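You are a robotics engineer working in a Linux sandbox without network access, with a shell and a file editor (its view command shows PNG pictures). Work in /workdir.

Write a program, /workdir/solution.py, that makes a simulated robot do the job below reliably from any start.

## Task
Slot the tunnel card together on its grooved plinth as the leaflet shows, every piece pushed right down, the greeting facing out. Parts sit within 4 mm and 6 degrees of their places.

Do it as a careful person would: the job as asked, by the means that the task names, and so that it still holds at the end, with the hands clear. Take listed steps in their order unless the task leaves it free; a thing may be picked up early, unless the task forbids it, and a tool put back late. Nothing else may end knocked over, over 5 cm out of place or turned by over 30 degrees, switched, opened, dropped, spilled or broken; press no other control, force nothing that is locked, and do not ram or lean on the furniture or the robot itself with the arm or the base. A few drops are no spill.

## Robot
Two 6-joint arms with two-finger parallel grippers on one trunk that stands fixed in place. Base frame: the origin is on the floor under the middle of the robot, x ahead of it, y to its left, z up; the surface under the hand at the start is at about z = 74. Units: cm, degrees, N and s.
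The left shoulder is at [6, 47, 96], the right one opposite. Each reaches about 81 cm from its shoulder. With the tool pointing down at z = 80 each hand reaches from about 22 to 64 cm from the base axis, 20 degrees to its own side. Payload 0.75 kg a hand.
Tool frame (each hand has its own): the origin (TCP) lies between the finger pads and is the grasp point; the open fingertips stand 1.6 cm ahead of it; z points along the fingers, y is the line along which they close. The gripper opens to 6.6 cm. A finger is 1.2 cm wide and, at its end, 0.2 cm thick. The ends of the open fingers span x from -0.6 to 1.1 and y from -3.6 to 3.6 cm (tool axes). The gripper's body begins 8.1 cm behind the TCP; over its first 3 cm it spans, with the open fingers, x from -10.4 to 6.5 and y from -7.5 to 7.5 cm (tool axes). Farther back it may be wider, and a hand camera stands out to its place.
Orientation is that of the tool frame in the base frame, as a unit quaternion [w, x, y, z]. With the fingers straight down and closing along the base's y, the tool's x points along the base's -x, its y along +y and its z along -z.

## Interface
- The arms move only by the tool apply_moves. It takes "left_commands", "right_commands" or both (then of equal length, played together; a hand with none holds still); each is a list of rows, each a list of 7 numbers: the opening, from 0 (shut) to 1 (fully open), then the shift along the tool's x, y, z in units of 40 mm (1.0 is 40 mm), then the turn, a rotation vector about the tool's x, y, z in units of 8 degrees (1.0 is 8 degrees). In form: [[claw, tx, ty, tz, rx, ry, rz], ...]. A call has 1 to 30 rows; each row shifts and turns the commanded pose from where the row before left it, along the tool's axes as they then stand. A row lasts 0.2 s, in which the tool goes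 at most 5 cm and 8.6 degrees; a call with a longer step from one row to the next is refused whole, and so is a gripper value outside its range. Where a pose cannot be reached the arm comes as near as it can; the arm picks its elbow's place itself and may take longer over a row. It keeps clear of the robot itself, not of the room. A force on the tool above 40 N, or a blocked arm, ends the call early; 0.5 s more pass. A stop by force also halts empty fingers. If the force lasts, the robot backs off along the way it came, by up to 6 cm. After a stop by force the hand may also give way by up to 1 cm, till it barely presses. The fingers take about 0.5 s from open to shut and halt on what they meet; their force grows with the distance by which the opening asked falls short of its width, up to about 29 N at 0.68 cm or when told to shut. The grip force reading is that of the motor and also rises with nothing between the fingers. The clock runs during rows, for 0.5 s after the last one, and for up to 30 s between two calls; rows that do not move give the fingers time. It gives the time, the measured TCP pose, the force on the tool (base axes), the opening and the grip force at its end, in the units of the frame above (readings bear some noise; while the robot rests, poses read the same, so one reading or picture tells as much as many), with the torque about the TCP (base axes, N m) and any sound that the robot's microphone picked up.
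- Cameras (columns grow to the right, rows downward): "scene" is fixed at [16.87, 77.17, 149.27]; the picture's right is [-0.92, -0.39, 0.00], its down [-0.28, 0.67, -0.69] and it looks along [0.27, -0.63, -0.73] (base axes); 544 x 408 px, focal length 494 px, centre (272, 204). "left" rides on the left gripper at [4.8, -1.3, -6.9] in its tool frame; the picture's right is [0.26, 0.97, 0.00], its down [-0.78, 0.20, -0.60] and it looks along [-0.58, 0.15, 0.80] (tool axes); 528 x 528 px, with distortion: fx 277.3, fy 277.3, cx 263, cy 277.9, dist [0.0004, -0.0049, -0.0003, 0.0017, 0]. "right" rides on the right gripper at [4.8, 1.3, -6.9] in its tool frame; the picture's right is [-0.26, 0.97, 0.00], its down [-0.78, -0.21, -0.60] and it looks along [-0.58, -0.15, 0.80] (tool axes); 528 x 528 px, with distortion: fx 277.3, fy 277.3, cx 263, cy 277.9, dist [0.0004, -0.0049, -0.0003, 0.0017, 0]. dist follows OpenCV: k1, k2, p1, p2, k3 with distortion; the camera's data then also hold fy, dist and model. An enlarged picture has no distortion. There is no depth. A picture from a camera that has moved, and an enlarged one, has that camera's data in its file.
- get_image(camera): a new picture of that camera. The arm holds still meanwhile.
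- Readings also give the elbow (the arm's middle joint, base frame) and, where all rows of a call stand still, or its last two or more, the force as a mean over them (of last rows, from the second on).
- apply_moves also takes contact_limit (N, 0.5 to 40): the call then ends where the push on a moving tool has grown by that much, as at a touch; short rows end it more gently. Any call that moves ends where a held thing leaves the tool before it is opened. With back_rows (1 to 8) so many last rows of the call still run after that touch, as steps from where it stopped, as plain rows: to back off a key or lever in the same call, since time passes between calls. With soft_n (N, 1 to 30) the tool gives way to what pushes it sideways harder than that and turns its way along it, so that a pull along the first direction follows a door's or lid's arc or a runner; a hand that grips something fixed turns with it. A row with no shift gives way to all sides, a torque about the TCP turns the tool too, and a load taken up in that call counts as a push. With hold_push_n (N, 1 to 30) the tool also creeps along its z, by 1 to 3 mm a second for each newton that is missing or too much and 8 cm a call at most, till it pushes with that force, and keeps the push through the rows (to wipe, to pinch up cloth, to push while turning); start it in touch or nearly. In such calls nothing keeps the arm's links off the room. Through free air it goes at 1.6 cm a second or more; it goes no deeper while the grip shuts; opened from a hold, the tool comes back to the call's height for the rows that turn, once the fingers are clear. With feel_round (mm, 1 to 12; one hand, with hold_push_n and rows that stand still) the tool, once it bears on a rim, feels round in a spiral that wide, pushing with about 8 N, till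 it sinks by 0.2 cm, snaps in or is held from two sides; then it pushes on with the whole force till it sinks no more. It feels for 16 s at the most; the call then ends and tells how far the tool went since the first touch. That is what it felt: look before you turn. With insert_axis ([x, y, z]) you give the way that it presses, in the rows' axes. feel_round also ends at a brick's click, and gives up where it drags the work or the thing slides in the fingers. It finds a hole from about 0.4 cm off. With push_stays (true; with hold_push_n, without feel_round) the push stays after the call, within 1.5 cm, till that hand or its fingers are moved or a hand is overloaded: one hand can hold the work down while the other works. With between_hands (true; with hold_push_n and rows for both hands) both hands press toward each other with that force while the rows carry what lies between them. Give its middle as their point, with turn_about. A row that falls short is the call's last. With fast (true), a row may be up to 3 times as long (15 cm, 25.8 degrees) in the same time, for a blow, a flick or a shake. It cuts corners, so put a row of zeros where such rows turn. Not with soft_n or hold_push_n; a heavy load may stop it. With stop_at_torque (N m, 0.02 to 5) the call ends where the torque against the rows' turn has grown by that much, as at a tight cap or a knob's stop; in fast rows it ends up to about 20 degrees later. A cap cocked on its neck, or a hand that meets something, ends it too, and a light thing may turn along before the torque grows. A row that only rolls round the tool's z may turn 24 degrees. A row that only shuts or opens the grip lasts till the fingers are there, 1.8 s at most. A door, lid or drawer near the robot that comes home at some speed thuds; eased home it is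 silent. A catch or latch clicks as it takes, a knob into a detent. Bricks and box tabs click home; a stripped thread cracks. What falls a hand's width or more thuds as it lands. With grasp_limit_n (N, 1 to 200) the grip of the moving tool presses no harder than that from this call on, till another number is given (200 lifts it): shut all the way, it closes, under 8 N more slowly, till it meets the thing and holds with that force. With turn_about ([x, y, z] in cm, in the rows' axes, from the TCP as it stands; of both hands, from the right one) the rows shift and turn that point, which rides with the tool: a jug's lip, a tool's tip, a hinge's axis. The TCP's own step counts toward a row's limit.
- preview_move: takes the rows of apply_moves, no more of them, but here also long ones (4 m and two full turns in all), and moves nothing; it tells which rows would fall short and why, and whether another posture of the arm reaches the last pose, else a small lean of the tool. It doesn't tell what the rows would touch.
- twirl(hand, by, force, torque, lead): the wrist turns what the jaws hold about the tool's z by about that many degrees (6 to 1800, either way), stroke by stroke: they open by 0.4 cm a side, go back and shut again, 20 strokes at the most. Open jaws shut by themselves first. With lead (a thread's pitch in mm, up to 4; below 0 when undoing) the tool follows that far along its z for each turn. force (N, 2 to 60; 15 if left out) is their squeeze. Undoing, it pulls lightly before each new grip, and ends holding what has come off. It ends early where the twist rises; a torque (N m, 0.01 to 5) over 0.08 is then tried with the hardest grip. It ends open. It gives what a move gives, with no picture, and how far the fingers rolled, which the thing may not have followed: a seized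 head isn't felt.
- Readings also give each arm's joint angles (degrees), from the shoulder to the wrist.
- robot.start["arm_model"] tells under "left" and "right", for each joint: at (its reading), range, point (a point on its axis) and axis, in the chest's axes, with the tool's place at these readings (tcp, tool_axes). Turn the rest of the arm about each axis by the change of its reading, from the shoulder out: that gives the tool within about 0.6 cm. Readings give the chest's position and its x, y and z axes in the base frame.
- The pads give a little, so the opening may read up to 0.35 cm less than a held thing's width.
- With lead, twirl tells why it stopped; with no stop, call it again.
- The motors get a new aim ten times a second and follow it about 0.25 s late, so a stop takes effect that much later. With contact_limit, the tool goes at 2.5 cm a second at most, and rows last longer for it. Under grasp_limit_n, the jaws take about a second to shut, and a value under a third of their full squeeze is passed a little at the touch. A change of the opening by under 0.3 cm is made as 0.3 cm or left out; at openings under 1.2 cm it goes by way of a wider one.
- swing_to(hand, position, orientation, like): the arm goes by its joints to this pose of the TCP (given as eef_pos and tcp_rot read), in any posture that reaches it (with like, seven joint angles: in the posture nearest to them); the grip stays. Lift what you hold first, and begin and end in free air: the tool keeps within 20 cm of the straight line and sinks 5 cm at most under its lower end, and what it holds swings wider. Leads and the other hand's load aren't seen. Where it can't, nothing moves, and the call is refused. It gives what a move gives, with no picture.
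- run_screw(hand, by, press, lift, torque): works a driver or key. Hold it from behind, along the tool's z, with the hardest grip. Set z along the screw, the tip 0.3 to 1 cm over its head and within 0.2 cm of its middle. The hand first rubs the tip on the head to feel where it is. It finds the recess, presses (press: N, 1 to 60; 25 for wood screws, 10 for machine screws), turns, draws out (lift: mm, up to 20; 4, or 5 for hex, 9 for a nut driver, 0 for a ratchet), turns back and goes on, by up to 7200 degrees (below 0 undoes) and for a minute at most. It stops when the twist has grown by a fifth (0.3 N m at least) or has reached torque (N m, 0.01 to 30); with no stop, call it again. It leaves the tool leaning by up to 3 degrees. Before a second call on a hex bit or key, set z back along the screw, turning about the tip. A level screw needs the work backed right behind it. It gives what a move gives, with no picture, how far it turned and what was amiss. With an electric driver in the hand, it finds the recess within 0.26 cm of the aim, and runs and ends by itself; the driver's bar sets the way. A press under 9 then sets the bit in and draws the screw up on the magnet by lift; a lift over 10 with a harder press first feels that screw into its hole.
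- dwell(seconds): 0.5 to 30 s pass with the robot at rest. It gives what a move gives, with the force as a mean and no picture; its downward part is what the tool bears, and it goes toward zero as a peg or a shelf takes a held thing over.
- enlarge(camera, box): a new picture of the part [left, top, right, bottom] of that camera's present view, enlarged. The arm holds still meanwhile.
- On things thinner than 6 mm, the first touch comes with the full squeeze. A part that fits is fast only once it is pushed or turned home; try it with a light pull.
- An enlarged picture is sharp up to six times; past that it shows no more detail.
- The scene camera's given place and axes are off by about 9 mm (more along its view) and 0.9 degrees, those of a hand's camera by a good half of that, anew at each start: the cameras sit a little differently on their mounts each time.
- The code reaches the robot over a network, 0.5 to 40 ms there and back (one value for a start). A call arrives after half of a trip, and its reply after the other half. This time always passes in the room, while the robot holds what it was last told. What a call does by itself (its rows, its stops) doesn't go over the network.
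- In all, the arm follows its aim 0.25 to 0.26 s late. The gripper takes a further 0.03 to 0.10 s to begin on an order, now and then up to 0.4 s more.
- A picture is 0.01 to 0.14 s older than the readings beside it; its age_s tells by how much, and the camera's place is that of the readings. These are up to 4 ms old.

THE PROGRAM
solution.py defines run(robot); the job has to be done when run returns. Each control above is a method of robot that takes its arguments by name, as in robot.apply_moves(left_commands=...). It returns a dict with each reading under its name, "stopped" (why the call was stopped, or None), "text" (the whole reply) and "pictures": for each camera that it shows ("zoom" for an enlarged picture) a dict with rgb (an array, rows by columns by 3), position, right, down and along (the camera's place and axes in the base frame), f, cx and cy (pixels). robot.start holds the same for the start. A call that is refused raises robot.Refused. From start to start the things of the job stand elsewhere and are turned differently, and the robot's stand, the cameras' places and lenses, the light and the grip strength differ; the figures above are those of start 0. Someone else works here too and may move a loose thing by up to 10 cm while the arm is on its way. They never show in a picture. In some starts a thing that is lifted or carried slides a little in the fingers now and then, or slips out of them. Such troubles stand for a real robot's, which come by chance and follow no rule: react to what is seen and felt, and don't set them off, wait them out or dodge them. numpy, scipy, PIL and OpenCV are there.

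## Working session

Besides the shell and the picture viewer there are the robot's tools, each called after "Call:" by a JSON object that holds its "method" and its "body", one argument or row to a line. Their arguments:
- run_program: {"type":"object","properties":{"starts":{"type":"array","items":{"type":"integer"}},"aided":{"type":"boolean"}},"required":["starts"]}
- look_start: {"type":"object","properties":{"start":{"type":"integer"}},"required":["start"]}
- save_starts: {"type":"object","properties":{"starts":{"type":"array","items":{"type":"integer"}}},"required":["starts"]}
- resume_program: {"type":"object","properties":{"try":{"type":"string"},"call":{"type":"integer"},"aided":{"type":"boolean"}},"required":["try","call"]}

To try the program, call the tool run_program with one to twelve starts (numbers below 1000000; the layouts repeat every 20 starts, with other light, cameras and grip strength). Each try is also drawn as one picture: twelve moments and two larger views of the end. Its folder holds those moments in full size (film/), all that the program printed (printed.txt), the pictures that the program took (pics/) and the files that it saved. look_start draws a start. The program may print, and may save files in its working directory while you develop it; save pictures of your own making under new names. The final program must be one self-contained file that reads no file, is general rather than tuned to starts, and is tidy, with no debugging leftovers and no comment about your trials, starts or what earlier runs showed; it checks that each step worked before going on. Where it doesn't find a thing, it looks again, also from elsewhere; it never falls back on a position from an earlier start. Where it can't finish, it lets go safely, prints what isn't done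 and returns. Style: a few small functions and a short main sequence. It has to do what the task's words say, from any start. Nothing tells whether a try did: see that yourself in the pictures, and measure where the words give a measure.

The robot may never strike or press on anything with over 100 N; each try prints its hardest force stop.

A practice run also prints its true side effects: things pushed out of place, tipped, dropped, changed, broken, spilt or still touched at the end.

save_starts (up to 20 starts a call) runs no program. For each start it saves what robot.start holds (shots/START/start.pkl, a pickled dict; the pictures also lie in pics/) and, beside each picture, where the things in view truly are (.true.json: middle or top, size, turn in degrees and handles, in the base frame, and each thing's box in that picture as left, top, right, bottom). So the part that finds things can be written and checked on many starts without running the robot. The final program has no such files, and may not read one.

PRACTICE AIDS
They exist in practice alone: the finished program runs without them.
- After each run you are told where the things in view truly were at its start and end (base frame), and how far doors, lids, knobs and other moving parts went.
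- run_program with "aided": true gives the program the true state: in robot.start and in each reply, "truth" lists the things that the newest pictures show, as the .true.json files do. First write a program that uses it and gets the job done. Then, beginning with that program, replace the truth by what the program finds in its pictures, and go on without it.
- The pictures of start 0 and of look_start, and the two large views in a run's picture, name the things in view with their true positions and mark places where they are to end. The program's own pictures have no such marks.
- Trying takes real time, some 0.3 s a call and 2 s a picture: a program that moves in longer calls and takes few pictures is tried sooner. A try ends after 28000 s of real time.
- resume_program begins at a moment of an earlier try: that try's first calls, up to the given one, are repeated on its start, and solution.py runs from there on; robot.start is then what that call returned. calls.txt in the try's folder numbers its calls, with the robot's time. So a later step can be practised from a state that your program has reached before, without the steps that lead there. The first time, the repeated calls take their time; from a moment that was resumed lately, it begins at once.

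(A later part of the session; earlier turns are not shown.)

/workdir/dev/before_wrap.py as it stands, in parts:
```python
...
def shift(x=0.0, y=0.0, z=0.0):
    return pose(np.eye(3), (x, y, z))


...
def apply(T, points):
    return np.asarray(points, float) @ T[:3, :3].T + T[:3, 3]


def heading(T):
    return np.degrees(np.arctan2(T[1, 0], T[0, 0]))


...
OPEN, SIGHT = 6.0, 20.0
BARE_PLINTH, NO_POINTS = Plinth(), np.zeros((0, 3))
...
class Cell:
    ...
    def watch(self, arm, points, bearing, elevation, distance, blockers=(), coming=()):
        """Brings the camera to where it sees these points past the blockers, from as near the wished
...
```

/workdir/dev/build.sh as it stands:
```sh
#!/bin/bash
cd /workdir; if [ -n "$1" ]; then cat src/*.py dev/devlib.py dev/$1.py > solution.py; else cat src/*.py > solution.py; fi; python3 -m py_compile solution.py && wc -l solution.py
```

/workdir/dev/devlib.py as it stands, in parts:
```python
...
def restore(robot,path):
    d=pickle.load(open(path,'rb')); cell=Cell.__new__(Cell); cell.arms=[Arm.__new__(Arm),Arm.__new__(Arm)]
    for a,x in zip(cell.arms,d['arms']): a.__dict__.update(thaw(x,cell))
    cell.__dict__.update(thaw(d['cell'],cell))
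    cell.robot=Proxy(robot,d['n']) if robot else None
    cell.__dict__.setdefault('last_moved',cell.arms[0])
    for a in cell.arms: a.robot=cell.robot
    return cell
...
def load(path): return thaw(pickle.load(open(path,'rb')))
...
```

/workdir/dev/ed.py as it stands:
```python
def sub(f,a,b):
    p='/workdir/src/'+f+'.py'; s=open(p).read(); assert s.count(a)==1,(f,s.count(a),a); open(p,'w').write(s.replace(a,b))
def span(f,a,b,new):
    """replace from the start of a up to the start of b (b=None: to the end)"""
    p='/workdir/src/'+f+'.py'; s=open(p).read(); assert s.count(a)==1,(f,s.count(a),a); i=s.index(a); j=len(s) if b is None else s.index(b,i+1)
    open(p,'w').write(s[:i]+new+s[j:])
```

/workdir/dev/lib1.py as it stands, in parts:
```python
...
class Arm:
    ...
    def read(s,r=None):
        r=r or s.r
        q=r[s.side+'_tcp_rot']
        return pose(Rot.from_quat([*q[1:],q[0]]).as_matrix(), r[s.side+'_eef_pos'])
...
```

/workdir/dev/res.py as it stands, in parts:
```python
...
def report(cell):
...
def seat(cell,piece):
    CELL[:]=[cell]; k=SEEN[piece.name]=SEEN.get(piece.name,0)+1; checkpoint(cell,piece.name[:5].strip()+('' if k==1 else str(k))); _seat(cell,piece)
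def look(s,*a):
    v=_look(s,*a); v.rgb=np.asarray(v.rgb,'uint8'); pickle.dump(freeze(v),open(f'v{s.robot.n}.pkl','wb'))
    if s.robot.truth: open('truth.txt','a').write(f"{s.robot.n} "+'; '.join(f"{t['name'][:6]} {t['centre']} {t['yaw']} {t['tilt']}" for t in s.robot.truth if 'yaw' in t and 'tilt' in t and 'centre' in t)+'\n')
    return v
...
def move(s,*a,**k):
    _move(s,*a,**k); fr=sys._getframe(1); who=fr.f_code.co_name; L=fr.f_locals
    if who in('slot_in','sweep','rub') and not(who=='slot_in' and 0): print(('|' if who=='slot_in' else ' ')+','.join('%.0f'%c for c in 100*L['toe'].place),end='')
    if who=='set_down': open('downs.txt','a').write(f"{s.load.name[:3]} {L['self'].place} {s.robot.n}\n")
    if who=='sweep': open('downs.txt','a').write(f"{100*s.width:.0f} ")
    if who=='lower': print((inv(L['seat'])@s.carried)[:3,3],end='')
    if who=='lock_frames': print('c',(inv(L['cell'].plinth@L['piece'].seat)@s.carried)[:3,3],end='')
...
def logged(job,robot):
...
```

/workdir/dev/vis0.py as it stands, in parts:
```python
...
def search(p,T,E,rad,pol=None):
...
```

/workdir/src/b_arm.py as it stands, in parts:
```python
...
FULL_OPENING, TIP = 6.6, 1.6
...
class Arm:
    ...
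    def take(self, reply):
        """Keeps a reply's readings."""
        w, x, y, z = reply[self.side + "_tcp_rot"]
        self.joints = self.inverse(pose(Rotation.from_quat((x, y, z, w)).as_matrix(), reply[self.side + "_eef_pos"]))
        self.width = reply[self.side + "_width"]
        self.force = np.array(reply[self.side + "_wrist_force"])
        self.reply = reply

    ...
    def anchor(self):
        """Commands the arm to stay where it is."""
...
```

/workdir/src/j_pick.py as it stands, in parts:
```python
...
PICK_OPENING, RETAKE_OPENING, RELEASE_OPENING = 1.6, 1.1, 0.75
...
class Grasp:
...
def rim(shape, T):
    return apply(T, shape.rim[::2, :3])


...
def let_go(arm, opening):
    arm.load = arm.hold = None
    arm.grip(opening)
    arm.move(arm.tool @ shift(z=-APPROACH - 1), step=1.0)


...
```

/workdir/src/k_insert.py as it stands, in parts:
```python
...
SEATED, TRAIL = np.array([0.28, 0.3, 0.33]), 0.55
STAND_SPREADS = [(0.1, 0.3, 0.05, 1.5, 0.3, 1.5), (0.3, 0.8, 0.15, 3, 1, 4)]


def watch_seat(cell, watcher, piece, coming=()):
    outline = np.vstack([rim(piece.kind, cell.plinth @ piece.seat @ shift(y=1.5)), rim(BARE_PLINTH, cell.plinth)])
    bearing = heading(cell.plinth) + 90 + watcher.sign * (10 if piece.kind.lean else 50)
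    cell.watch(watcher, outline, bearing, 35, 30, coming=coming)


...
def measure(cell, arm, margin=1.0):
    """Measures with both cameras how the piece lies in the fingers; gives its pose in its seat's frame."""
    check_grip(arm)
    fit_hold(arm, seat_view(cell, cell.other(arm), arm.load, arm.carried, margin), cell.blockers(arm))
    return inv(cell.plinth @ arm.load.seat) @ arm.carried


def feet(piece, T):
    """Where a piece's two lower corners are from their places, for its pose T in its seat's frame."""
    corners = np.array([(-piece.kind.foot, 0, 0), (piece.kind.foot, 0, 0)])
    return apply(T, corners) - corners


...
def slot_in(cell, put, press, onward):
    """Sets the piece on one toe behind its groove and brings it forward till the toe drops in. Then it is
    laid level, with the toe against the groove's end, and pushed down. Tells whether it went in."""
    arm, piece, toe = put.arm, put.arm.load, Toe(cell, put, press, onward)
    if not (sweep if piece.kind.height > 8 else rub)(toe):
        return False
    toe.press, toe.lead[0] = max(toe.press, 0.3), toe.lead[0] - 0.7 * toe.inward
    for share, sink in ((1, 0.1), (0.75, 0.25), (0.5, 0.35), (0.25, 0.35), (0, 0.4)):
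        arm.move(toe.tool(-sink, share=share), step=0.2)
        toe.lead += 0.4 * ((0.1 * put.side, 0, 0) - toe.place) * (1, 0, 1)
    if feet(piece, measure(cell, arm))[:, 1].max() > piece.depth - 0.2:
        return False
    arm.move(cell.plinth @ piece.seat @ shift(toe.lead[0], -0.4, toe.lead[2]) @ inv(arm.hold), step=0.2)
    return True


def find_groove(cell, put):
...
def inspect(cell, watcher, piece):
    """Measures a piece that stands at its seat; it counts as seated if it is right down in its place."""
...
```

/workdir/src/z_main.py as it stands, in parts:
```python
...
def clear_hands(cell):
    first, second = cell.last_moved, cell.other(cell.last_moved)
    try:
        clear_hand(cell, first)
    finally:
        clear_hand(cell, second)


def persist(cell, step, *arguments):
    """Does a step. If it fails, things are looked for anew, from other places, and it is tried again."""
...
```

View /workdir/dev/v179b.png

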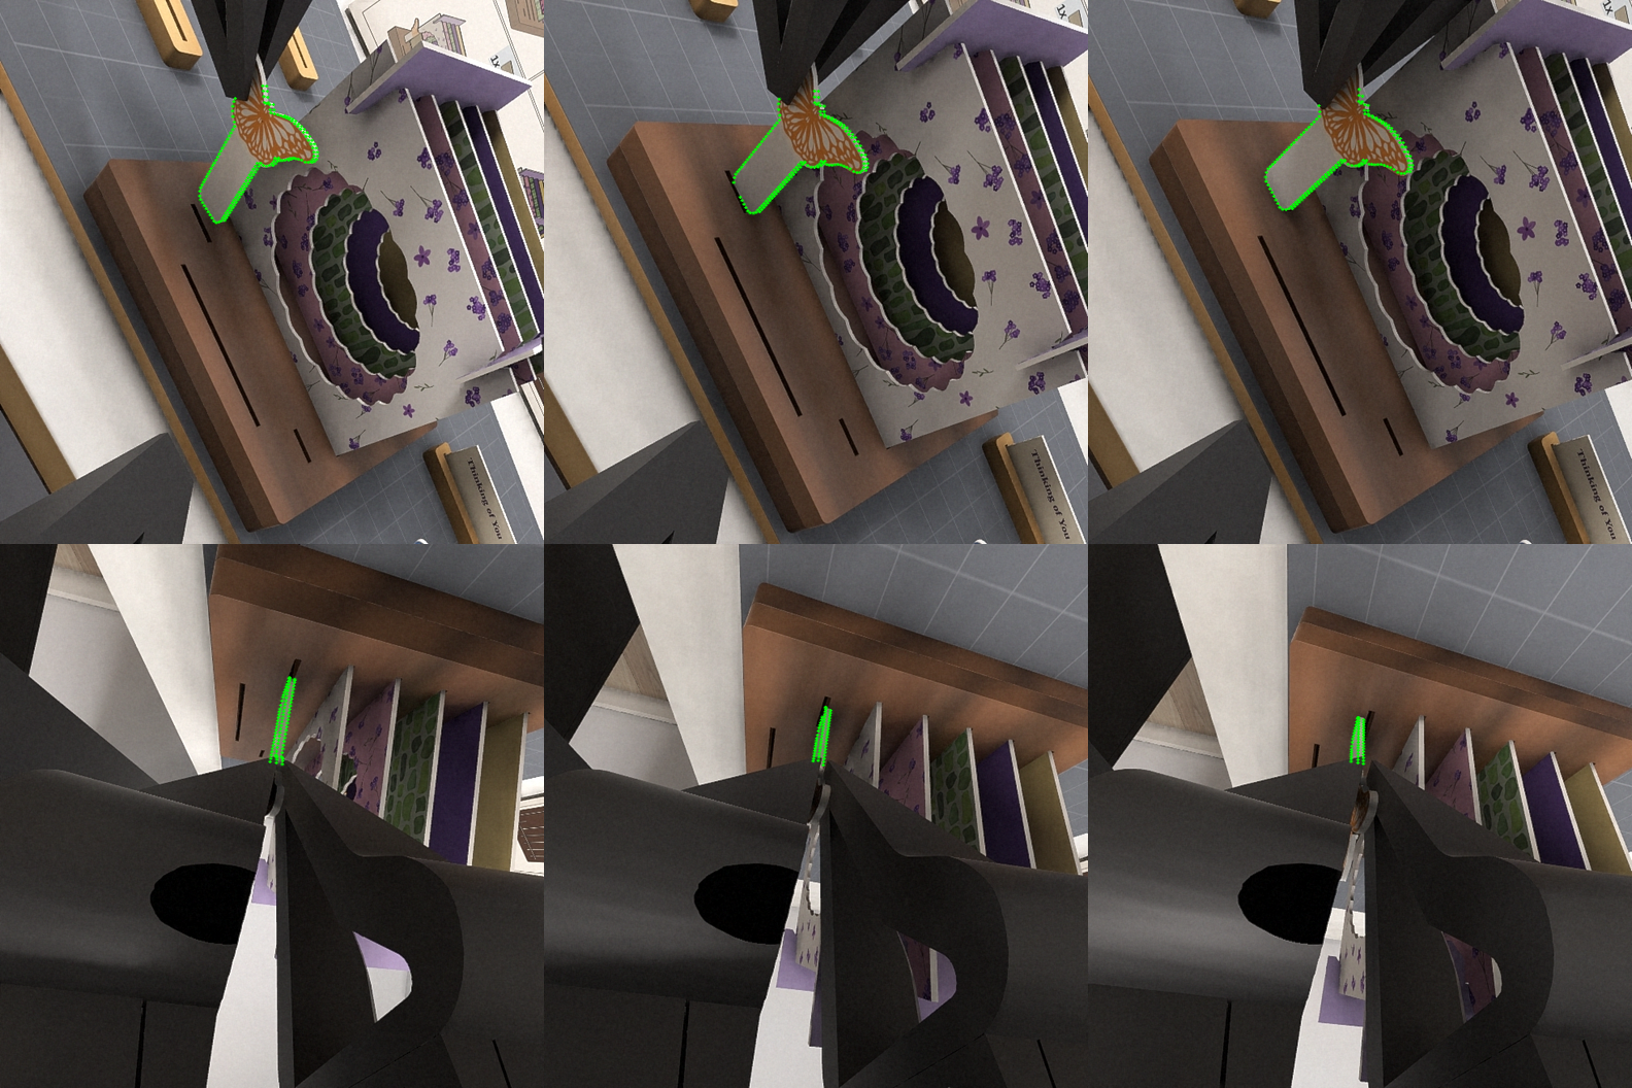

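```bash
cd /workdir && cat > dev/rubs.py <<'F'
import glob,re,sys
lo=int(sys.argv[1]) if len(sys.argv)>1 else 80
rows=[]
for f in sorted(glob.glob('/workdir/runs/*/log.txt'),key=lambda f:int(f.split('/')[3].split('_')[0])):
    run=f.split('/')[3]
    if int(run.split('_')[0])<lo: continue
    t=open(f).read()
    for blk in t.split('\n== ')[1:]:
        name=blk.split(' ')[0]
        if name not in('orange','blue','greeting'): continue
        for m in re.finditer(r'\n((?: -?\d+,-?\d+,-?\d+)*)((?:\|-?\d+,-?\d+,-?\d+){5})?([^\n]*)\n?((?:\|[-\d,]+)?CATCH \w+)?',blk):
            seq,lev,rest,c=m.groups()
            if not seq and not lev: continue
            c=c or rest
            ok='True' in c
            pts=[tuple(map(int,p.split(','))) for p in seq.split()]
            at=re.search(r'at \[([^\]]*)\]',rest); sh=re.findall(r' (0\.\d\d)(?= )',rest[rest.find(']'):rest.find(' d ')]) if lev else []
            rows.append((run,name,ok,bool(lev),pts,at.group(1) if at else '',sh))
print(len(rows),sum(r[2] for r in rows))
for r in rows:
    if not r[2]: print('FAIL',r[0],r[1],r[3],r[4][-4:],len(r[4]),r[5],r[6])
import numpy as np
for nm in ('orange','blue','greeting'):
    g=[r for r in rows if r[2] and r[1]==nm and r[4]]
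    print(nm,len(g),'ahead at drop',np.percentile([r[4][-1][2] for r in g],[0,5,25,50,75,95,100]),'height',np.percentile([r[4][-1][1] for r in g],[0,25,50,75,100]),'n',np.bincount([len(r[4]) for r in g]))
    print('  y after level',np.percentile([float(r[5].split()[1]) for r in g if r[5]],[0,5,25,50,75,95,100]).round(2),'share',np.percentile([max(map(float,r[6])) for r in g if r[6]],[0,5,25,50,75,100]))
    print('  early',[(r[4][-1]) for r in g if r[4][-1][2]<-5])
F
python3 dev/rubs.py 75; ls -d runs/*/log.txt | sed 's/runs\///;s/_.*//' | sort -n | uniq -c | tail -30 | tr '\n' ' '
```

```text
11 8
FAIL 084_start122 greeting True [(-31, -4, -12), (-13, -5, -4), (-20, -5, 8), (-3, -38, 14)] 5 -0.13  1.15 -0.15 -0.29 -0.26 -0.29 ['0.73', '0.78']
FAIL 084_start122 greeting True [(-20, -4, -19), (-15, -3, -7), (-22, -2, 0), (5, -26, 13)] 6 -0.08  1.18 -0.15  0.56 -0.64 -0.52 ['0.63', '0.64']
FAIL 087_start62 greeting True [(-32, -2, -20), (-19, -4, -12), (-8, -20, 9)] 3  0.08  1.25 -0.05 -0.22  0.48 -0.65 ['0.76', '0.76']
orange 1 ahead at drop [-1. -1. -1. -1. -1. -1. -1.] height [-22. -22. -22. -22. -22.] n [0 0 0 0 1]
  y after level [0.68 0.68 0.68 0.68 0.68 0.68 0.68] share [0.67 0.67 0.67 0.67 0.67 0.67]
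  early []
      1 061       1 062       1 063      10 064       1 065      10 066       1 067       1 068       1 069       1 070       1 071       1 072       1 073       1 074      10 075       3 083      12 084       4 085       6 087       1 091       3 094       3 096       1 097       1 098       1 099       1 100       4 101       8 102       1 109       1 111 Traceback (most recent call last):
  File "/workdir/dev/rubs.py", line 25, in <module>
    print(nm,len(g),'ahead at drop',np.percentile([r[4][-1][2] for r in g],[0,5,25,50,75,95,100]),'height',np.percentile([r[4][-1][1] for r in g],[0,25,50,75,100]),'n',np.bincount([len(r[4]) for r in g]))
                                    ~~~~~~~~~~~~~^^^^^^^^^^^^^^^^^^^^^^^^^^^^^^^^^^^^^^^^^^^^^^^^
    return _quantile_unchecked(
        a, q, axis, out, overwrite_input, method, keepdims, weights)
    return _ureduce(a,
                    func=_quantile_ureduce_func,
    ...<5 lines>...
                    overwrite_input=overwrite_input,
                    method=method)
    r = func(a, **kwargs)
    result = _quantile(arr,
                       quantiles=q,
    ...<2 lines>...
                       out=out,
                       weights=wgt)
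    slices_having_nans = np.isnan(arr[-1, ...])
                                  ~~~^^^^^^^^^
IndexError: index -1 is out of bounds for axis 0 with size 0
```

```bash
cd /workdir && cat > dev/rubs.py <<'F'
import glob,re,sys
import numpy as np
lo=int(sys.argv[1]) if len(sys.argv)>1 else 80
rows=[]
for f in sorted(glob.glob('/workdir/runs/*/log.txt'),key=lambda f:int(f.split('/')[3].split('_')[0])):
    run=f.split('/')[3]
    if int(run.split('_')[0])<lo: continue
    t=open(f).read()
    for blk in t.split('\n== ')[1:]:
        name=blk.split(' ')[0]
        if name not in('orange','blue','greeting'): continue
        parts=re.split(r'CATCH (\w+)',blk)
        for body,res in zip(parts[::2],parts[1::2]):
            m=re.search(r'^((?: -?\d+,-?\d+,-?\d+)*)((?:\|-?\d+,-?\d+,-?\d+){5})(.*)$',body,re.M)
            if not m: print('NODROP',run,name,re.findall(r'-?\d+,-?\d+,-?\d+',body)[-4:]); continue
            seq,lev,rest=m.groups(); pts=[tuple(map(int,p.split(','))) for p in seq.split()]
            at=re.search(r'at \[([^\]]*)\]',rest); sh=re.findall(r' (0\.\d\d)(?= )',rest[rest.find(']'):rest.find(' d ')])
            rows.append((run,name,res=='True',lev,pts,at.group(1) if at else '',sh))
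print(len(rows),sum(r[2] for r in rows))
for r in rows:
    if not r[2]: print('FAIL',r[0],r[1],r[4][-4:],len(r[4]),r[5],r[6])
for nm in ('orange','blue','greeting'):
    g=[r for r in rows if r[2] and r[1]==nm and r[4]]
    print(nm,len(g),'ahead at drop',np.percentile([r[4][-1][2] for r in g],[0,5,25,50,75,95,100]),'height',np.percentile([r[4][-1][1] for r in g],[0,25,50,75,100]),'n',np.bincount([len(r[4]) for r in g]))
    print('  y after level',np.percentile([float(r[5].split()[1]) for r in g if r[5]],[0,5,25,50,75,95,100]).round(2),'share',np.percentile([max(map(float,r[6])) for r in g if r[6]],[0,5,25,50,75,100]))
    print('  early',[(r[4][-1]) for r in g if r[4][-1][2]<-5])
F
python3 dev/rubs.py 75
```

```text
NODROP 075_start88 orange ['19,-3,27', '20,-5,41', '22,-6,49', '12,-7,61']
NODROP 075_start88 greeting ['-18,-1,35', '-14,-1,39', '-3,0,49', '-15,-2,63']
NODROP 101_start70 orange ['15,-13,27', '17,-8,36', '12,-14,42', '8,-19,65']
177 165
FAIL 075_start88 orange [(13, -13, 30), (6, -15, 50), (18, -20, 44), (10, -25, 62)] 14 -0.74  1.25  0.67 -2.79 -3.01 10.23 ['0.29', '0.49']
FAIL 075_start88 greeting [(-45, 3, -31), (-30, 2, -15), (-17, 0, -4), (-11, -19, -3)] 4  0.08  1.27 -0.01  0.12 -0.47  0.95 ['0.75', '0.78']
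FAIL 084_start122 greeting [(-34, -1, -8), (-22, 1, 0), (-16, -1, 2), (0, -30, 16)] 5 -0.1   1.21 -0.11 -0.27 -0.26 -0.49 ['0.63', '0.63']
FAIL 084_start122 greeting [(-31, -4, -12), (-13, -5, -4), (-20, -5, 8), (-3, -38, 14)] 5 -0.13  1.15 -0.15 -0.29 -0.26 -0.29 ['0.73', '0.78']
FAIL 084_start122 greeting [(-12, -6, -5), (-20, -7, -3), (0, -17, 10), (-10, -36, 13)] 6 -0.11  1.26 -0.22  0.94 -0.12  1.41 ['0.74', '0.78']
FAIL 084_start122 greeting [(-20, -4, -19), (-15, -3, -7), (-22, -2, 0), (5, -26, 13)] 6 -0.08  1.18 -0.15  0.56 -0.64 -0.52 ['0.63', '0.64']
FAIL 085_start46 greeting [(-31, -1, -25), (-31, -1, -14), (-27, -1, -7), (-4, -19, 4)] 4  0.05  1.29 -0.19  0.15 -0.59 -0.06 ['0.80', '0.80']
FAIL 087_start62 greeting [(-41, -5, -19), (-25, -4, -9), (-20, -4, -4), (-4, -19, 5)] 4  0.07  1.19 -0.06  0.43 -0.48  0.16 ['0.72', '0.71']
FAIL 087_start62 greeting [(-32, -2, -20), (-19, -4, -12), (-8, -20, 9)] 3  0.08  1.25 -0.05 -0.22  0.48 -0.65 ['0.76', '0.76']
FAIL 096_start156 greeting [(-21, -1, -8), (-24, 2, -23), (-13, -2, -2), (-7, -22, 3)] 5  0.12  1.2  -0.1   0.58 -0.19 -0.13 ['0.59', '0.64']
FAIL 102_start158 greeting [(-14, -1, -15), (-17, -2, 2), (-25, 0, 7), (-4, -25, 21)] 6  0.05  1.23 -0.13  0.12 -0.37 -0.23 ['0.81', '0.81']
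FAIL 102_start162 greeting [(-29, 2, -7), (-14, 3, 0), (-22, -1, 6), (-3, -43, 23)] 6 -0.15  0.99  0.01 -0.68 -0.17 -0.24 ['0.74', '0.74']
orange 55 ahead at drop [-12.   -6.9  -3.    2.   11.   36.4  57. ] height [-36.  -25.5 -21.  -16.5 -10. ] n [ 0  0  2  6 14 13 12  2  1  2  2  0  1]
  y after level [0.11 0.3  0.45 0.58 0.66 0.74 0.77] share [0.5   0.564 0.63  0.65  0.68  0.76 ]
  early [(17, -12, -6), (9, -20, -6), (14, -27, -9), (11, -24, -9), (13, -27, -12)]
blue 55 ahead at drop [-17.  -13.9  -2.    9.   17.5  26.9  46. ] height [-71.  -47.5 -39.  -31.5 -11. ] n [ 0  1  5  4 16  8  7  9  4  1]
  y after level [-0.05 -0.02  0.03  0.09  0.29  0.48  0.63] share [0.56 0.57 0.6  0.64 0.65 0.68]
  early [(-5, -39, -16), (-18, -28, -17), (-2, -42, -13), (7, -48, -6), (-12, -39, -10), (-8, -28, -16), (-1, -34, -9), (0, -34, -11), (-3, -41, -11)]
greeting 55 ahead at drop [-17.  -13.3  -3.    6.   10.5  25.3  46. ] height [-79.  -37.  -27.  -20.5 -13. ] n [ 0  0  7  8 13 11  6  5  2  3]
  y after level [0.08 0.11 0.46 0.57 0.67 0.79 0.94] share [0.56  0.58  0.69  0.76  0.815 0.98 ]
  early [(-4, -42, -7), (2, -33, -16), (-5, -44, -17), (-18, -22, -13), (-13, -18, -14), (-2, -42, -7), (-12, -24, -9), (-19, -21, -9), (-18, -30, -6), (-16, -21, -11)]
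```

```bash
cd /workdir && python3 - <<'F'
exec(open('/workdir/dev/ed.py').read())
sub('k_insert','''    if feet(piece, measure(cell, arm))[:, 1].max() > piece.depth - 0.2:
        return False
    arm.move(cell.plinth @ piece.seat @ shift(toe.lead[0], -0.4, toe.lead[2]) @ inv(arm.hold), step=0.2)
    return True
''','''    for highest in (piece.depth - 0.2, piece.depth / 2):
        if feet(piece, measure(cell, arm))[:, 1].max() > highest:
            return False
        arm.move(cell.plinth @ piece.seat @ shift(toe.lead[0], -0.4, toe.lead[2]) @ inv(arm.hold), step=0.2)
    return True
''')
sub('k_insert','''laid level, with the toe against the groove's end, and pushed down. Tells whether it went in."""''',
'''laid level, with the toe against the groove's end, and pushed down twice, each time after a look.
    Tells whether it went in."""''')
F
cat > dev/r179.py <<'F'
def run(robot):
    cell=restore(robot,'/workdir/runs/111_start179/ck_orang.pkl'); PROXY[:]=[cell.robot]; CELL[:]=[cell]
    for a,e in zip(cell.arms,pickle.load(open('/workdir/dev/e179.pkl','rb'))):
        a.errors=e; a.take(robot.start)
    L,R=cell.arms; piece=cell.pieces[7]
    _,_,carried,cell.plinth,tool,hold=pickle.load(open('/workdir/dev/m179_629.pkl','rb'))
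    piece.state='held'; L.load=piece; L.hold=hold; L.opening=0; R.opening=OPEN
    def job():
        R.anchor(); L.anchor()
        put=Grasp(L,inv(hold),0,piece.seat,-1,0)
        # wrongly accepted first look: push with the stale hold
        L.move(cell.plinth@piece.seat@shift(0,-0.4,0.1)@inv(L.hold),step=0.2)
        try:
            h=feet(piece,measure(cell,L))[:,1].max(); print('Setback: second look',h,apply(inv(L.hold),(0,0,TIP)))
            L.move(shift(z=1.5)@L.tool,step=0.4); measure(cell,L)
            find_groove(cell,put); piece.state='standing'; let_go(L,RELEASE_OPENING); inspect(cell,R,piece)
        except Trouble as t:
            print('Setback:',t); clear_hands(cell)
        try:
            for p in [p for p in cell.pieces if p.state!='seated']: persist(cell,seat,p)
        except Trouble as t: print('Not done',t)
        persist(cell,withdraw)
    logged(job,robot)
F
cat dev/full.py dev/r179.py > dev/res.py; dev/build.sh res
```

```text
1862 solution.py
```

Call:
{"method": "resume_program", "body": {
  "try": "110_start179",
  "call": 574,
  "aided": true
}}

```text
start 179: the program ran to its end; ended at 1489 s after 155 calls; force stops 1, the hardest at 40 N; side effects: none; picture: runs/112_start179/film.png
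truly, at the start (base frame, cm): grooved plinth middle [38.7, 13.5, 76.3], turned 30.0 degrees; yellow back panel middle [52.3, 45.4, 80.7], turned -91.0 degrees; purple frame middle [41.8, -18.0, 80.7], turned -91.0 degrees; green frame middle [33.0, 45.7, 80.7], turned -91.0 degrees; pink frame middle [51.2, -18.1, 80.7], turned -91.0 degrees; white frame middle [42.5, 45.6, 80.7], turned -91.0 degrees; slotted strip middle [47.1, 30.5, 76.8], turned -91.0 degrees; slotted strip middle [37.6, 30.6, 76.8], turned -91.0 degrees; orange card butterfly middle [32.6, -15.1, 78.1], turned -91.0 degrees; blue card butterfly middle [32.7, -3.1, 78.1], turned -91.0 degrees; greeting plaque middle [44.7, -3.1, 76.9], turned -91.0 degrees; grey project board middle [41.9, 13.8, 75.1], turned -91.0 degrees; tunnel card leaflet middle [71.3, 13.1, 87.3], turned -81.0 degrees
truly, at the end (base frame, cm): grooved plinth middle [36.4, 10.0, 76.3], turned -93.0 degrees; yellow back panel middle [42.0, 9.7, 81.9], turned -93.0 degrees; purple frame middle [40.0, 9.8, 81.9], turned -93.0 degrees; green frame middle [38.0, 9.9, 81.9], turned -93.0 degrees; pink frame middle [36.0, 10.0, 81.9], turned -93.0 degrees; white frame middle [34.0, 10.1, 81.9], turned -93.0 degrees; slotted strip middle [38.1, 15.1, 87.3], turned -3.0 degrees; slotted strip middle [37.5, 4.7, 87.3], turned -3.0 degrees; orange card butterfly middle [32.5, 15.5, 79.3], turned -94.0 degrees; blue card butterfly middle [32.0, 5.0, 79.3], turned -93.0 degrees; greeting plaque middle [30.3, 10.3, 78.1], turned -93.0 degrees; grey project board middle [41.9, 13.8, 75.1], turned -91.0 degrees
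second look 1.2423553450227374 [-0.98  3.29 -0.01]
yel 0.19 t3 pur 0.19 t3 gre 0.20 t3 pin 0.20[ 0.02 -0.2   0.  ] t3 whi 0.20[ 0.03 -0.2   0.  ] t3 lef 0.37[-0.04 -0.37 -0.  ] rig 0.43[ 0.1  -0.42 -0.  ] ora 0.02 blu 0.10 gre 0.09
```

```bash
cd /workdir && python3 - <<'F'
s=open('dev/r179.py').read()
s=s.replace("""        except Trouble as t: print('Not done',t)
        persist(cell,withdraw)""","""            cell.robot.get_image(camera='scene'); print('Setback: before',report(cell))
            for strip in (p for p in cell.pieces if p.groove is None):
                strip.state='standing'; persist(cell,seat,strip)
        except Trouble as t: print('Not done',t)
        persist(cell,withdraw)""")
s=s.replace("R.anchor(); L.anchor()","R.anchor(); L.anchor(); cell.robot.get_image(camera='scene'); print('Setback: start',report(cell))")
open('dev/r179.py','w').write(s)
F
cat dev/full.py dev/r179.py > dev/res.py; dev/build.sh res
```

```text
1865 solution.py
```

Call:
{"method": "resume_program", "body": {
  "try": "110_start179",
  "call": 574,
  "aided": true
}}

```text
start 179: the program ran to its end; ended at 1491 s after 156 calls; force stops 0; side effects: none; picture: runs/113_start179/film.png
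truly, at the start (base frame, cm): grooved plinth middle [38.7, 13.5, 76.3], turned 30.0 degrees; yellow back panel middle [52.3, 45.4, 80.7], turned -91.0 degrees; purple frame middle [41.8, -18.0, 80.7], turned -91.0 degrees; green frame middle [33.0, 45.7, 80.7], turned -91.0 degrees; pink frame middle [51.2, -18.1, 80.7], turned -91.0 degrees; white frame middle [42.5, 45.6, 80.7], turned -91.0 degrees; slotted strip middle [47.1, 30.5, 76.8], turned -91.0 degrees; slotted strip middle [37.6, 30.6, 76.8], turned -91.0 degrees; orange card butterfly middle [32.6, -15.1, 78.1], turned -91.0 degrees; blue card butterfly middle [32.7, -3.1, 78.1], turned -91.0 degrees; greeting plaque middle [44.7, -3.1, 76.9], turned -91.0 degrees; grey project board middle [41.9, 13.8, 75.1], turned -91.0 degrees; tunnel card leaflet middle [71.3, 13.1, 87.3], turned -81.0 degrees
truly, at the end (base frame, cm): grooved plinth middle [36.5, 9.8, 76.3], turned -94.0 degrees; yellow back panel middle [42.0, 9.5, 81.9], turned -94.0 degrees; purple frame middle [40.0, 9.5, 81.9], turned -94.0 degrees; green frame middle [38.0, 9.6, 81.9], turned -94.0 degrees; pink frame middle [36.0, 9.8, 81.9], turned -94.0 degrees; white frame middle [34.0, 9.9, 81.9], turned -94.0 degrees; slotted strip middle [38.2, 14.9, 87.3], turned -3.0 degrees; slotted strip middle [37.5, 4.5, 87.3], turned -3.0 degrees; orange card butterfly middle [32.7, 15.4, 79.3], turned -94.0 degrees; blue card butterfly middle [32.0, 4.9, 79.3], turned -94.0 degrees; greeting plaque middle [30.3, 10.3, 78.1], turned -94.0 degrees; grey project board middle [41.9, 13.8, 75.1], turned -91.0 degrees
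start yel 0.10 pur 0.03 gre 0.03 pin 0.00 whi 0.11 lef 0.09 rig 0.17 ora 1.22[-0.02 -0.19  1.2 ] t4 blu 8.81 gre 20.49
second look 1.2055548495457873 [-0.98  2.85  0.04]
before yel 0.30[-0.08 -0.29  0.  ] t3 pur 0.29[ 0.06 -0.29  0.  ] t3 gre 0.30[ 0.09 -0.29  0.  ] t3 pin 0.30[ 0.03 -0.3   0.  ] t3 whi 0.31[ 
yel 0.30[-0.08 -0.29  0.  ] t3 pur 0.29[ 0.06 -0.29  0.  ] t3 gre 0.30[ 0.09 -0.29  0.  ] t3 pin 0.30[ 0.03 -0.3   0.  ] t3 whi 0.31[ 0.07 -0.3   0.  ] t3 lef 0.46[-0.07 -0.46 -0.  ] rig 0.44[ 0.08 -0.43 -0.  ] ora 0.03 blu 0.11 gre 0.07
```

```bash
cd /workdir && grep -E "INSPECT|Setback|REPORT|^==" runs/113_start179/log.txt | sed 's/.*INSPECT/INSPECT/' | cut -c1-220
```

```text
Setback: start yel 0.10 pur 0.03 gre 0.03 pin 0.00 whi 0.11 lef 0.09 rig 0.17 ora 1.22[-0.02 -0.19  1.2 ] t4 blu 8.81 gre 20.49
Setback: second look 1.2055548495457873 [-0.98  2.85  0.04]
INSPECT [-0.02  0.06  0.01 -0.02  0.03  0.01] seated 512
== blue butterfly waiting r+0.9/+55c 0.09 1 0 512
INSPECT [-0.06  0.1   0.   -0.06  0.1   0.  ] seated 557
== greeting plaque waiting r+2.6/+58c l-1.0/+5c 0.68 -1 0 557
== greeting plaque held r+2.6/+58c l-1.0/+5c 0.68 -1 0 575
INSPECT [ 0.    0.08  0.    0.    0.06 -0.  ] seated 624
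Setback: before yel 0.30[-0.08 -0.29  0.  ] t3 pur 0.29[ 0.06 -0.29  0.  ] t3 gre 0.30[ 0.09 -0.29  0.  ] t3 pin 0.30[ 0.03 -0.3   0.  ] t3 whi 0.31[ 0.07 -0.3   0.  ] t3 lef 0.46[-0.07 -0.46 -0.  ] rig 0.44[ 0.08 -0.43 
INSPECT [ 0.21 -0.1  -0.04  0.21 -0.01 -0.07] seated 628
INSPECT [-0.23 -0.21 -0.05 -0.23 -0.08 -0.08] seated 631
REPORT yel 0.30[-0.08 -0.29  0.  ] t3 pur 0.29[ 0.06 -0.29  0.  ] t3 gre 0.30[ 0.09 -0.29  0.  ] t3 pin 0.30[ 0.03 -0.3   0.  ] t3 whi 0.31[ 0.07 -0.3   0.  ] t3 lef 0.46[-0.07 -0.46 -0.  ] rig 0.44[ 0.08 -0.43 -0.  ] or
```

```bash
cd /workdir && python3 - <<'F'
import glob,re
import numpy as np
v=[]
for f in sorted(glob.glob('runs/*/log.txt'),key=lambda f:int(f.split('/')[1].split('_')[0])):
    run=f.split('/')[1]; n=int(run.split('_')[0])
    if n<60: continue
    t=open(f).read(); m=re.search(r'REPORT (.*)',t)
    if not m: continue
    r=m.group(1); s=[float(x) for x in re.findall(r'(?:lef|rig) (\d+\.\d+)',r)]; g=re.findall(r'gre (\d+\.\d+)',r)
    if len(s)==2 and max(s)<1.5 and g and float(g[-1])<1:
        v.append(max(s))
        if max(s)>0.24: print(run,s,re.findall(r' t\d+',r),[x for x in re.findall(r'INSPECT (\[.*?\])',t)[-2:]])
print(len(v),np.round(sorted(v),2))
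F
ls runs/110_start180/pics | tail -8; sed -n '/^def confirm_plinth/,/^def /p' src/i_push.py
```

```text
112_start179 [0.37, 0.43] [' t3', ' t3', ' t3', ' t3', ' t3'] ['[-0.06  0.11  0.   -0.06  0.12  0.  ]', '[ 0.06  0.08  0.01  0.06  0.06 -0.  ]']
113_start179 [0.46, 0.44] [' t3', ' t3', ' t3', ' t3', ' t3'] ['[ 0.21 -0.1  -0.04  0.21 -0.01 -0.07]', '[-0.23 -0.21 -0.05 -0.23 -0.08 -0.08]']
65 [0.03 0.03 0.06 0.06 0.06 0.07 0.07 0.08 0.08 0.08 0.08 0.08 0.08 0.08
 0.08 0.09 0.09 0.09 0.09 0.09 0.09 0.09 0.09 0.09 0.09 0.1  0.1  0.11
 0.11 0.11 0.11 0.11 0.11 0.11 0.11 0.11 0.11 0.12 0.12 0.12 0.12 0.12
 0.13 0.13 0.13 0.13 0.13 0.13 0.13 0.13 0.13 0.14 0.14 0.14 0.15 0.16
 0.16 0.16 0.17 0.17 0.18 0.19 0.2  0.43 0.46]
716_zoom.json
716_zoom.png
720_zoom.json
720_zoom.png
723_zoom.json
723_zoom.png
727_zoom.json
727_zoom.png
def confirm_plinth(cell, view, blockers):
    """The plinth's pose in a view that may show only a part of it, near the place where it was."""
    shape = Plinth(cell.placed())
    found = fit([view], shape, cell.plinth, (0.4, 0.4, 0.1, 0.2, 0.2, 1.5), blockers)
    if found.least < 0.5:
        found = max(found, track_plinth(view, shape, cell.plinth, blockers), key=lambda f: f.share + f.least)
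    if found.least < 0.25 or found.share + found.least < 0.8:
        raise Trouble("the plinth is not where it was")
    return level(found.pose, found.pose[2, 3])


def refind_plinth(cell, view, shape):
```

```bash
cd /workdir && tail -14 runs/113_start179/calls.txt; grep CHECKPOINT runs/113_start179/log.txt; python3 - <<'F'
exec(open('/workdir/dev/ed.py').read())
sub('k_insert','STAND_SPREADS = [(0.1, 0.3, 0.05, 1.5, 0.3, 1.5)','STAND_SPREADS = [(0.2, 0.3, 0.05, 1.5, 0.3, 1.5)')
sub('k_insert','''def watch_seat(cell, watcher, piece, coming=()):
    outline = np.vstack([rim(piece.kind, cell.plinth @ piece.seat @ shift(y=1.5)), rim(BARE_PLINTH, cell.plinth)])
    bearing = heading(cell.plinth) + 90 + watcher.sign * (10 if piece.kind.lean else 50)
''','''def watch_seat(cell, watcher, piece, coming=()):
    """Sets a camera to watch a seat. A strip that stands in it is seen from the side, where the frames' lean shows."""
    outline = np.vstack([rim(piece.kind, cell.plinth @ piece.seat @ shift(y=1.5)), rim(BARE_PLINTH, cell.plinth)])
    bearing = heading(cell.plinth) + 90 + watcher.sign * (10 if piece.kind.lean else 50 if coming else 85)
''')
F
sed -n '/^def lock_frames/,/^def inspect/p' src/k_insert.py >/dev/null
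```

```text
717 1457.3 s apply_moves
718 1458.2 s apply_moves
719 1459.7 s apply_moves
720 1459.7 s enlarge
721 1459.9 s get_image
722 1467.2 s apply_moves
723 1471.9 s apply_moves
724 1471.9 s enlarge
725 1476.9 s apply_moves
726 1482.2 s apply_moves
727 1482.2 s enlarge
728 1489.1 s apply_moves
729 1491.0 s apply_moves
730 1491.0 s get_image
CHECKPOINT blue 512
CHECKPOINT greet 557
CHECKPOINT left 625
CHECKPOINT right 629
```

```bash
cd /workdir && cat > dev/r179b.py <<'F'
def run(robot):
    cell=restore(robot,'/workdir/runs/113_start179/ck_left.pkl'); PROXY[:]=[cell.robot]; CELL[:]=[cell]
    def job():
        try:
            for strip in (p for p in cell.pieces if p.groove is None):
                strip.state='standing'; persist(cell,seat,strip)
        except Trouble as t: print('Not done',t)
        persist(cell,withdraw)
    logged(job,robot)
F
cat dev/full.py dev/r179b.py > dev/res.py; dev/build.sh res
```

```text
1849 solution.py
```

Call:
{"method": "resume_program", "body": {
  "try": "113_start179",
  "call": 721,
  "aided": true
}}

```text
start 179: the program ran to its end; ended at 1574 s after 49 calls; force stops 0; side effects: none; picture: runs/114_start179/film.png
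truly, at the start (base frame, cm): grooved plinth middle [38.7, 13.5, 76.3], turned 30.0 degrees; yellow back panel middle [52.3, 45.4, 80.7], turned -91.0 degrees; purple frame middle [41.8, -18.0, 80.7], turned -91.0 degrees; green frame middle [33.0, 45.7, 80.7], turned -91.0 degrees; pink frame middle [51.2, -18.1, 80.7], turned -91.0 degrees; white frame middle [42.5, 45.6, 80.7], turned -91.0 degrees; slotted strip middle [47.1, 30.5, 76.8], turned -91.0 degrees; slotted strip middle [37.6, 30.6, 76.8], turned -91.0 degrees; orange card butterfly middle [32.6, -15.1, 78.1], turned -91.0 degrees; blue card butterfly middle [32.7, -3.1, 78.1], turned -91.0 degrees; greeting plaque middle [44.7, -3.1, 76.9], turned -91.0 degrees; grey project board middle [41.9, 13.8, 75.1], turned -91.0 degrees; tunnel card leaflet middle [71.3, 13.1, 87.3], turned -81.0 degrees
truly, at the end (base frame, cm): grooved plinth middle [36.5, 9.8, 76.3], turned -94.0 degrees; yellow back panel middle [42.3, 9.4, 81.9], turned -94.0 degrees; purple frame middle [40.3, 9.5, 81.9], turned -94.0 degrees; green frame middle [38.3, 9.6, 81.9], turned -94.0 degrees; pink frame middle [36.3, 9.8, 81.9], turned -94.0 degrees; white frame middle [34.3, 9.9, 81.9], turned -94.0 degrees; slotted strip middle [38.6, 14.8, 87.3], turned -4.0 degrees; slotted strip middle [37.9, 4.5, 87.3], turned -4.0 degrees; orange card butterfly middle [32.7, 15.4, 79.3], turned -94.0 degrees; blue card butterfly middle [31.9, 4.8, 79.3], turned -94.0 degrees; greeting plaque middle [30.3, 10.2, 78.1], turned -94.0 degrees; grey project board middle [41.9, 13.8, 75.1], turned -91.0 degrees

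yel 0.01 pur 0.04 gre 0.07 pin 0.01 whi 0.05 lef 0.05 rig 0.06 ora 0.03 blu 0.04 gre 0.04
```

```bash
cd /workdir && cat runs/114_start179/log.txt | cut -c1-330 | head -50
```

```text
CHECKPOINT left 625
P 0.89 0.76 [ 0.01  0.02 -0.  ] 0.81 0.80 d [ 0.42  0.04  0.07 -0.15  0.19  0.33] INSPECT [0.42 0.01 0.09 0.42 0.06 0.05] standing 628

== left strip standing l+0.6/-10h 0.76 0 0 629
settle [ 0.07 -0.01  0.42] 2 [-0.05  0.   -0.02]
settle [-0.09  0.05 -0.37] 1 [-0.   -0.01 -0.02]
closed [-0.02  0.02 -0.02] 0.13 638
P 0.94 0.75 [-0.03 -0.02 -0.  ] P 0.94 0.81 [-0.    0.01 -0.02] 0.72 0.71 0.71 d [ 0.09  0.02 -0.   -0.22  0.07 -0.3 ] at [-0.04  6.98  0.05 -0.46 -0.16 -0.23] 645
P 0.97 0.82 [ 0.01 -0.02  0.01] 0.63 0.66 0.64 d [-0.02 -0.    0.   -0.03 -0.06 -0.03] at [-0.02  3.08 -0.06  0.17 -0.1   0.02] 649
[-0.02  1.68 -0.1 ][ 0.    1.22 -0.03][-0.05  1.09 -0.04][-0.    1.09  0.  ][-0.04  0.87  0.14][-0.12  0.53  0.13][ 0.03  0.39 -0.04][0.02 0.03 0.02]P 0.94 0.73 [ 0.04 -0.   -0.08] 0.69 0.68 0.68 d [-0.01  0.    0.    0.09 -0.05  0.19] at [ 0.04  0.02  0.05  0.19 -0.03  0.14] 663
c [-0.18  0.22  0.07]c [0.03 0.09 0.05]P 0.95 0.73 [-0.  0. -0.] 0.54 0.54 d [ 0.03 -0.01  0.01  0.18  0.09  0.09] INSPECT [ 0.03 -0.02  0.02  0.03 -0.    0.01] seated 668
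CHECKPOINT right 668
P 0.89 0.54 [-0.    0.03 -0.04] 0.89 0.89 d [-0.02  0.02  0.05 -0.1   0.01  0.09] INSPECT [-0.02  0.01  0.05 -0.02  0.03  0.05] seated 670
REPORT yel 0.01 pur 0.04 gre 0.07 pin 0.01 whi 0.05 lef 0.05 rig 0.06 ora 0.03 blu 0.04 gre 0.04
```

```bash
cd /workdir && grep -A1 RAISED runs/112_start179/log.txt | cut -c1-200; python3 - <<'F'
exec(open('/workdir/dev/ed.py').read())
sub('k_insert','''    bearing = heading(cell.plinth) + 90 + watcher.sign * (10 if piece.kind.lean else 50 if coming else 85)
    cell.watch(watcher, outline, bearing, 35, 30, coming=coming)
''','''    aside = 10 if piece.kind.lean else 85 if piece.state == "standing" else 50
    cell.watch(watcher, outline, heading(cell.plinth) + 90 + watcher.sign * aside, 35, 30, coming=coming)
''')
F
dev/build.sh full
```

```text
1840 solution.py
```

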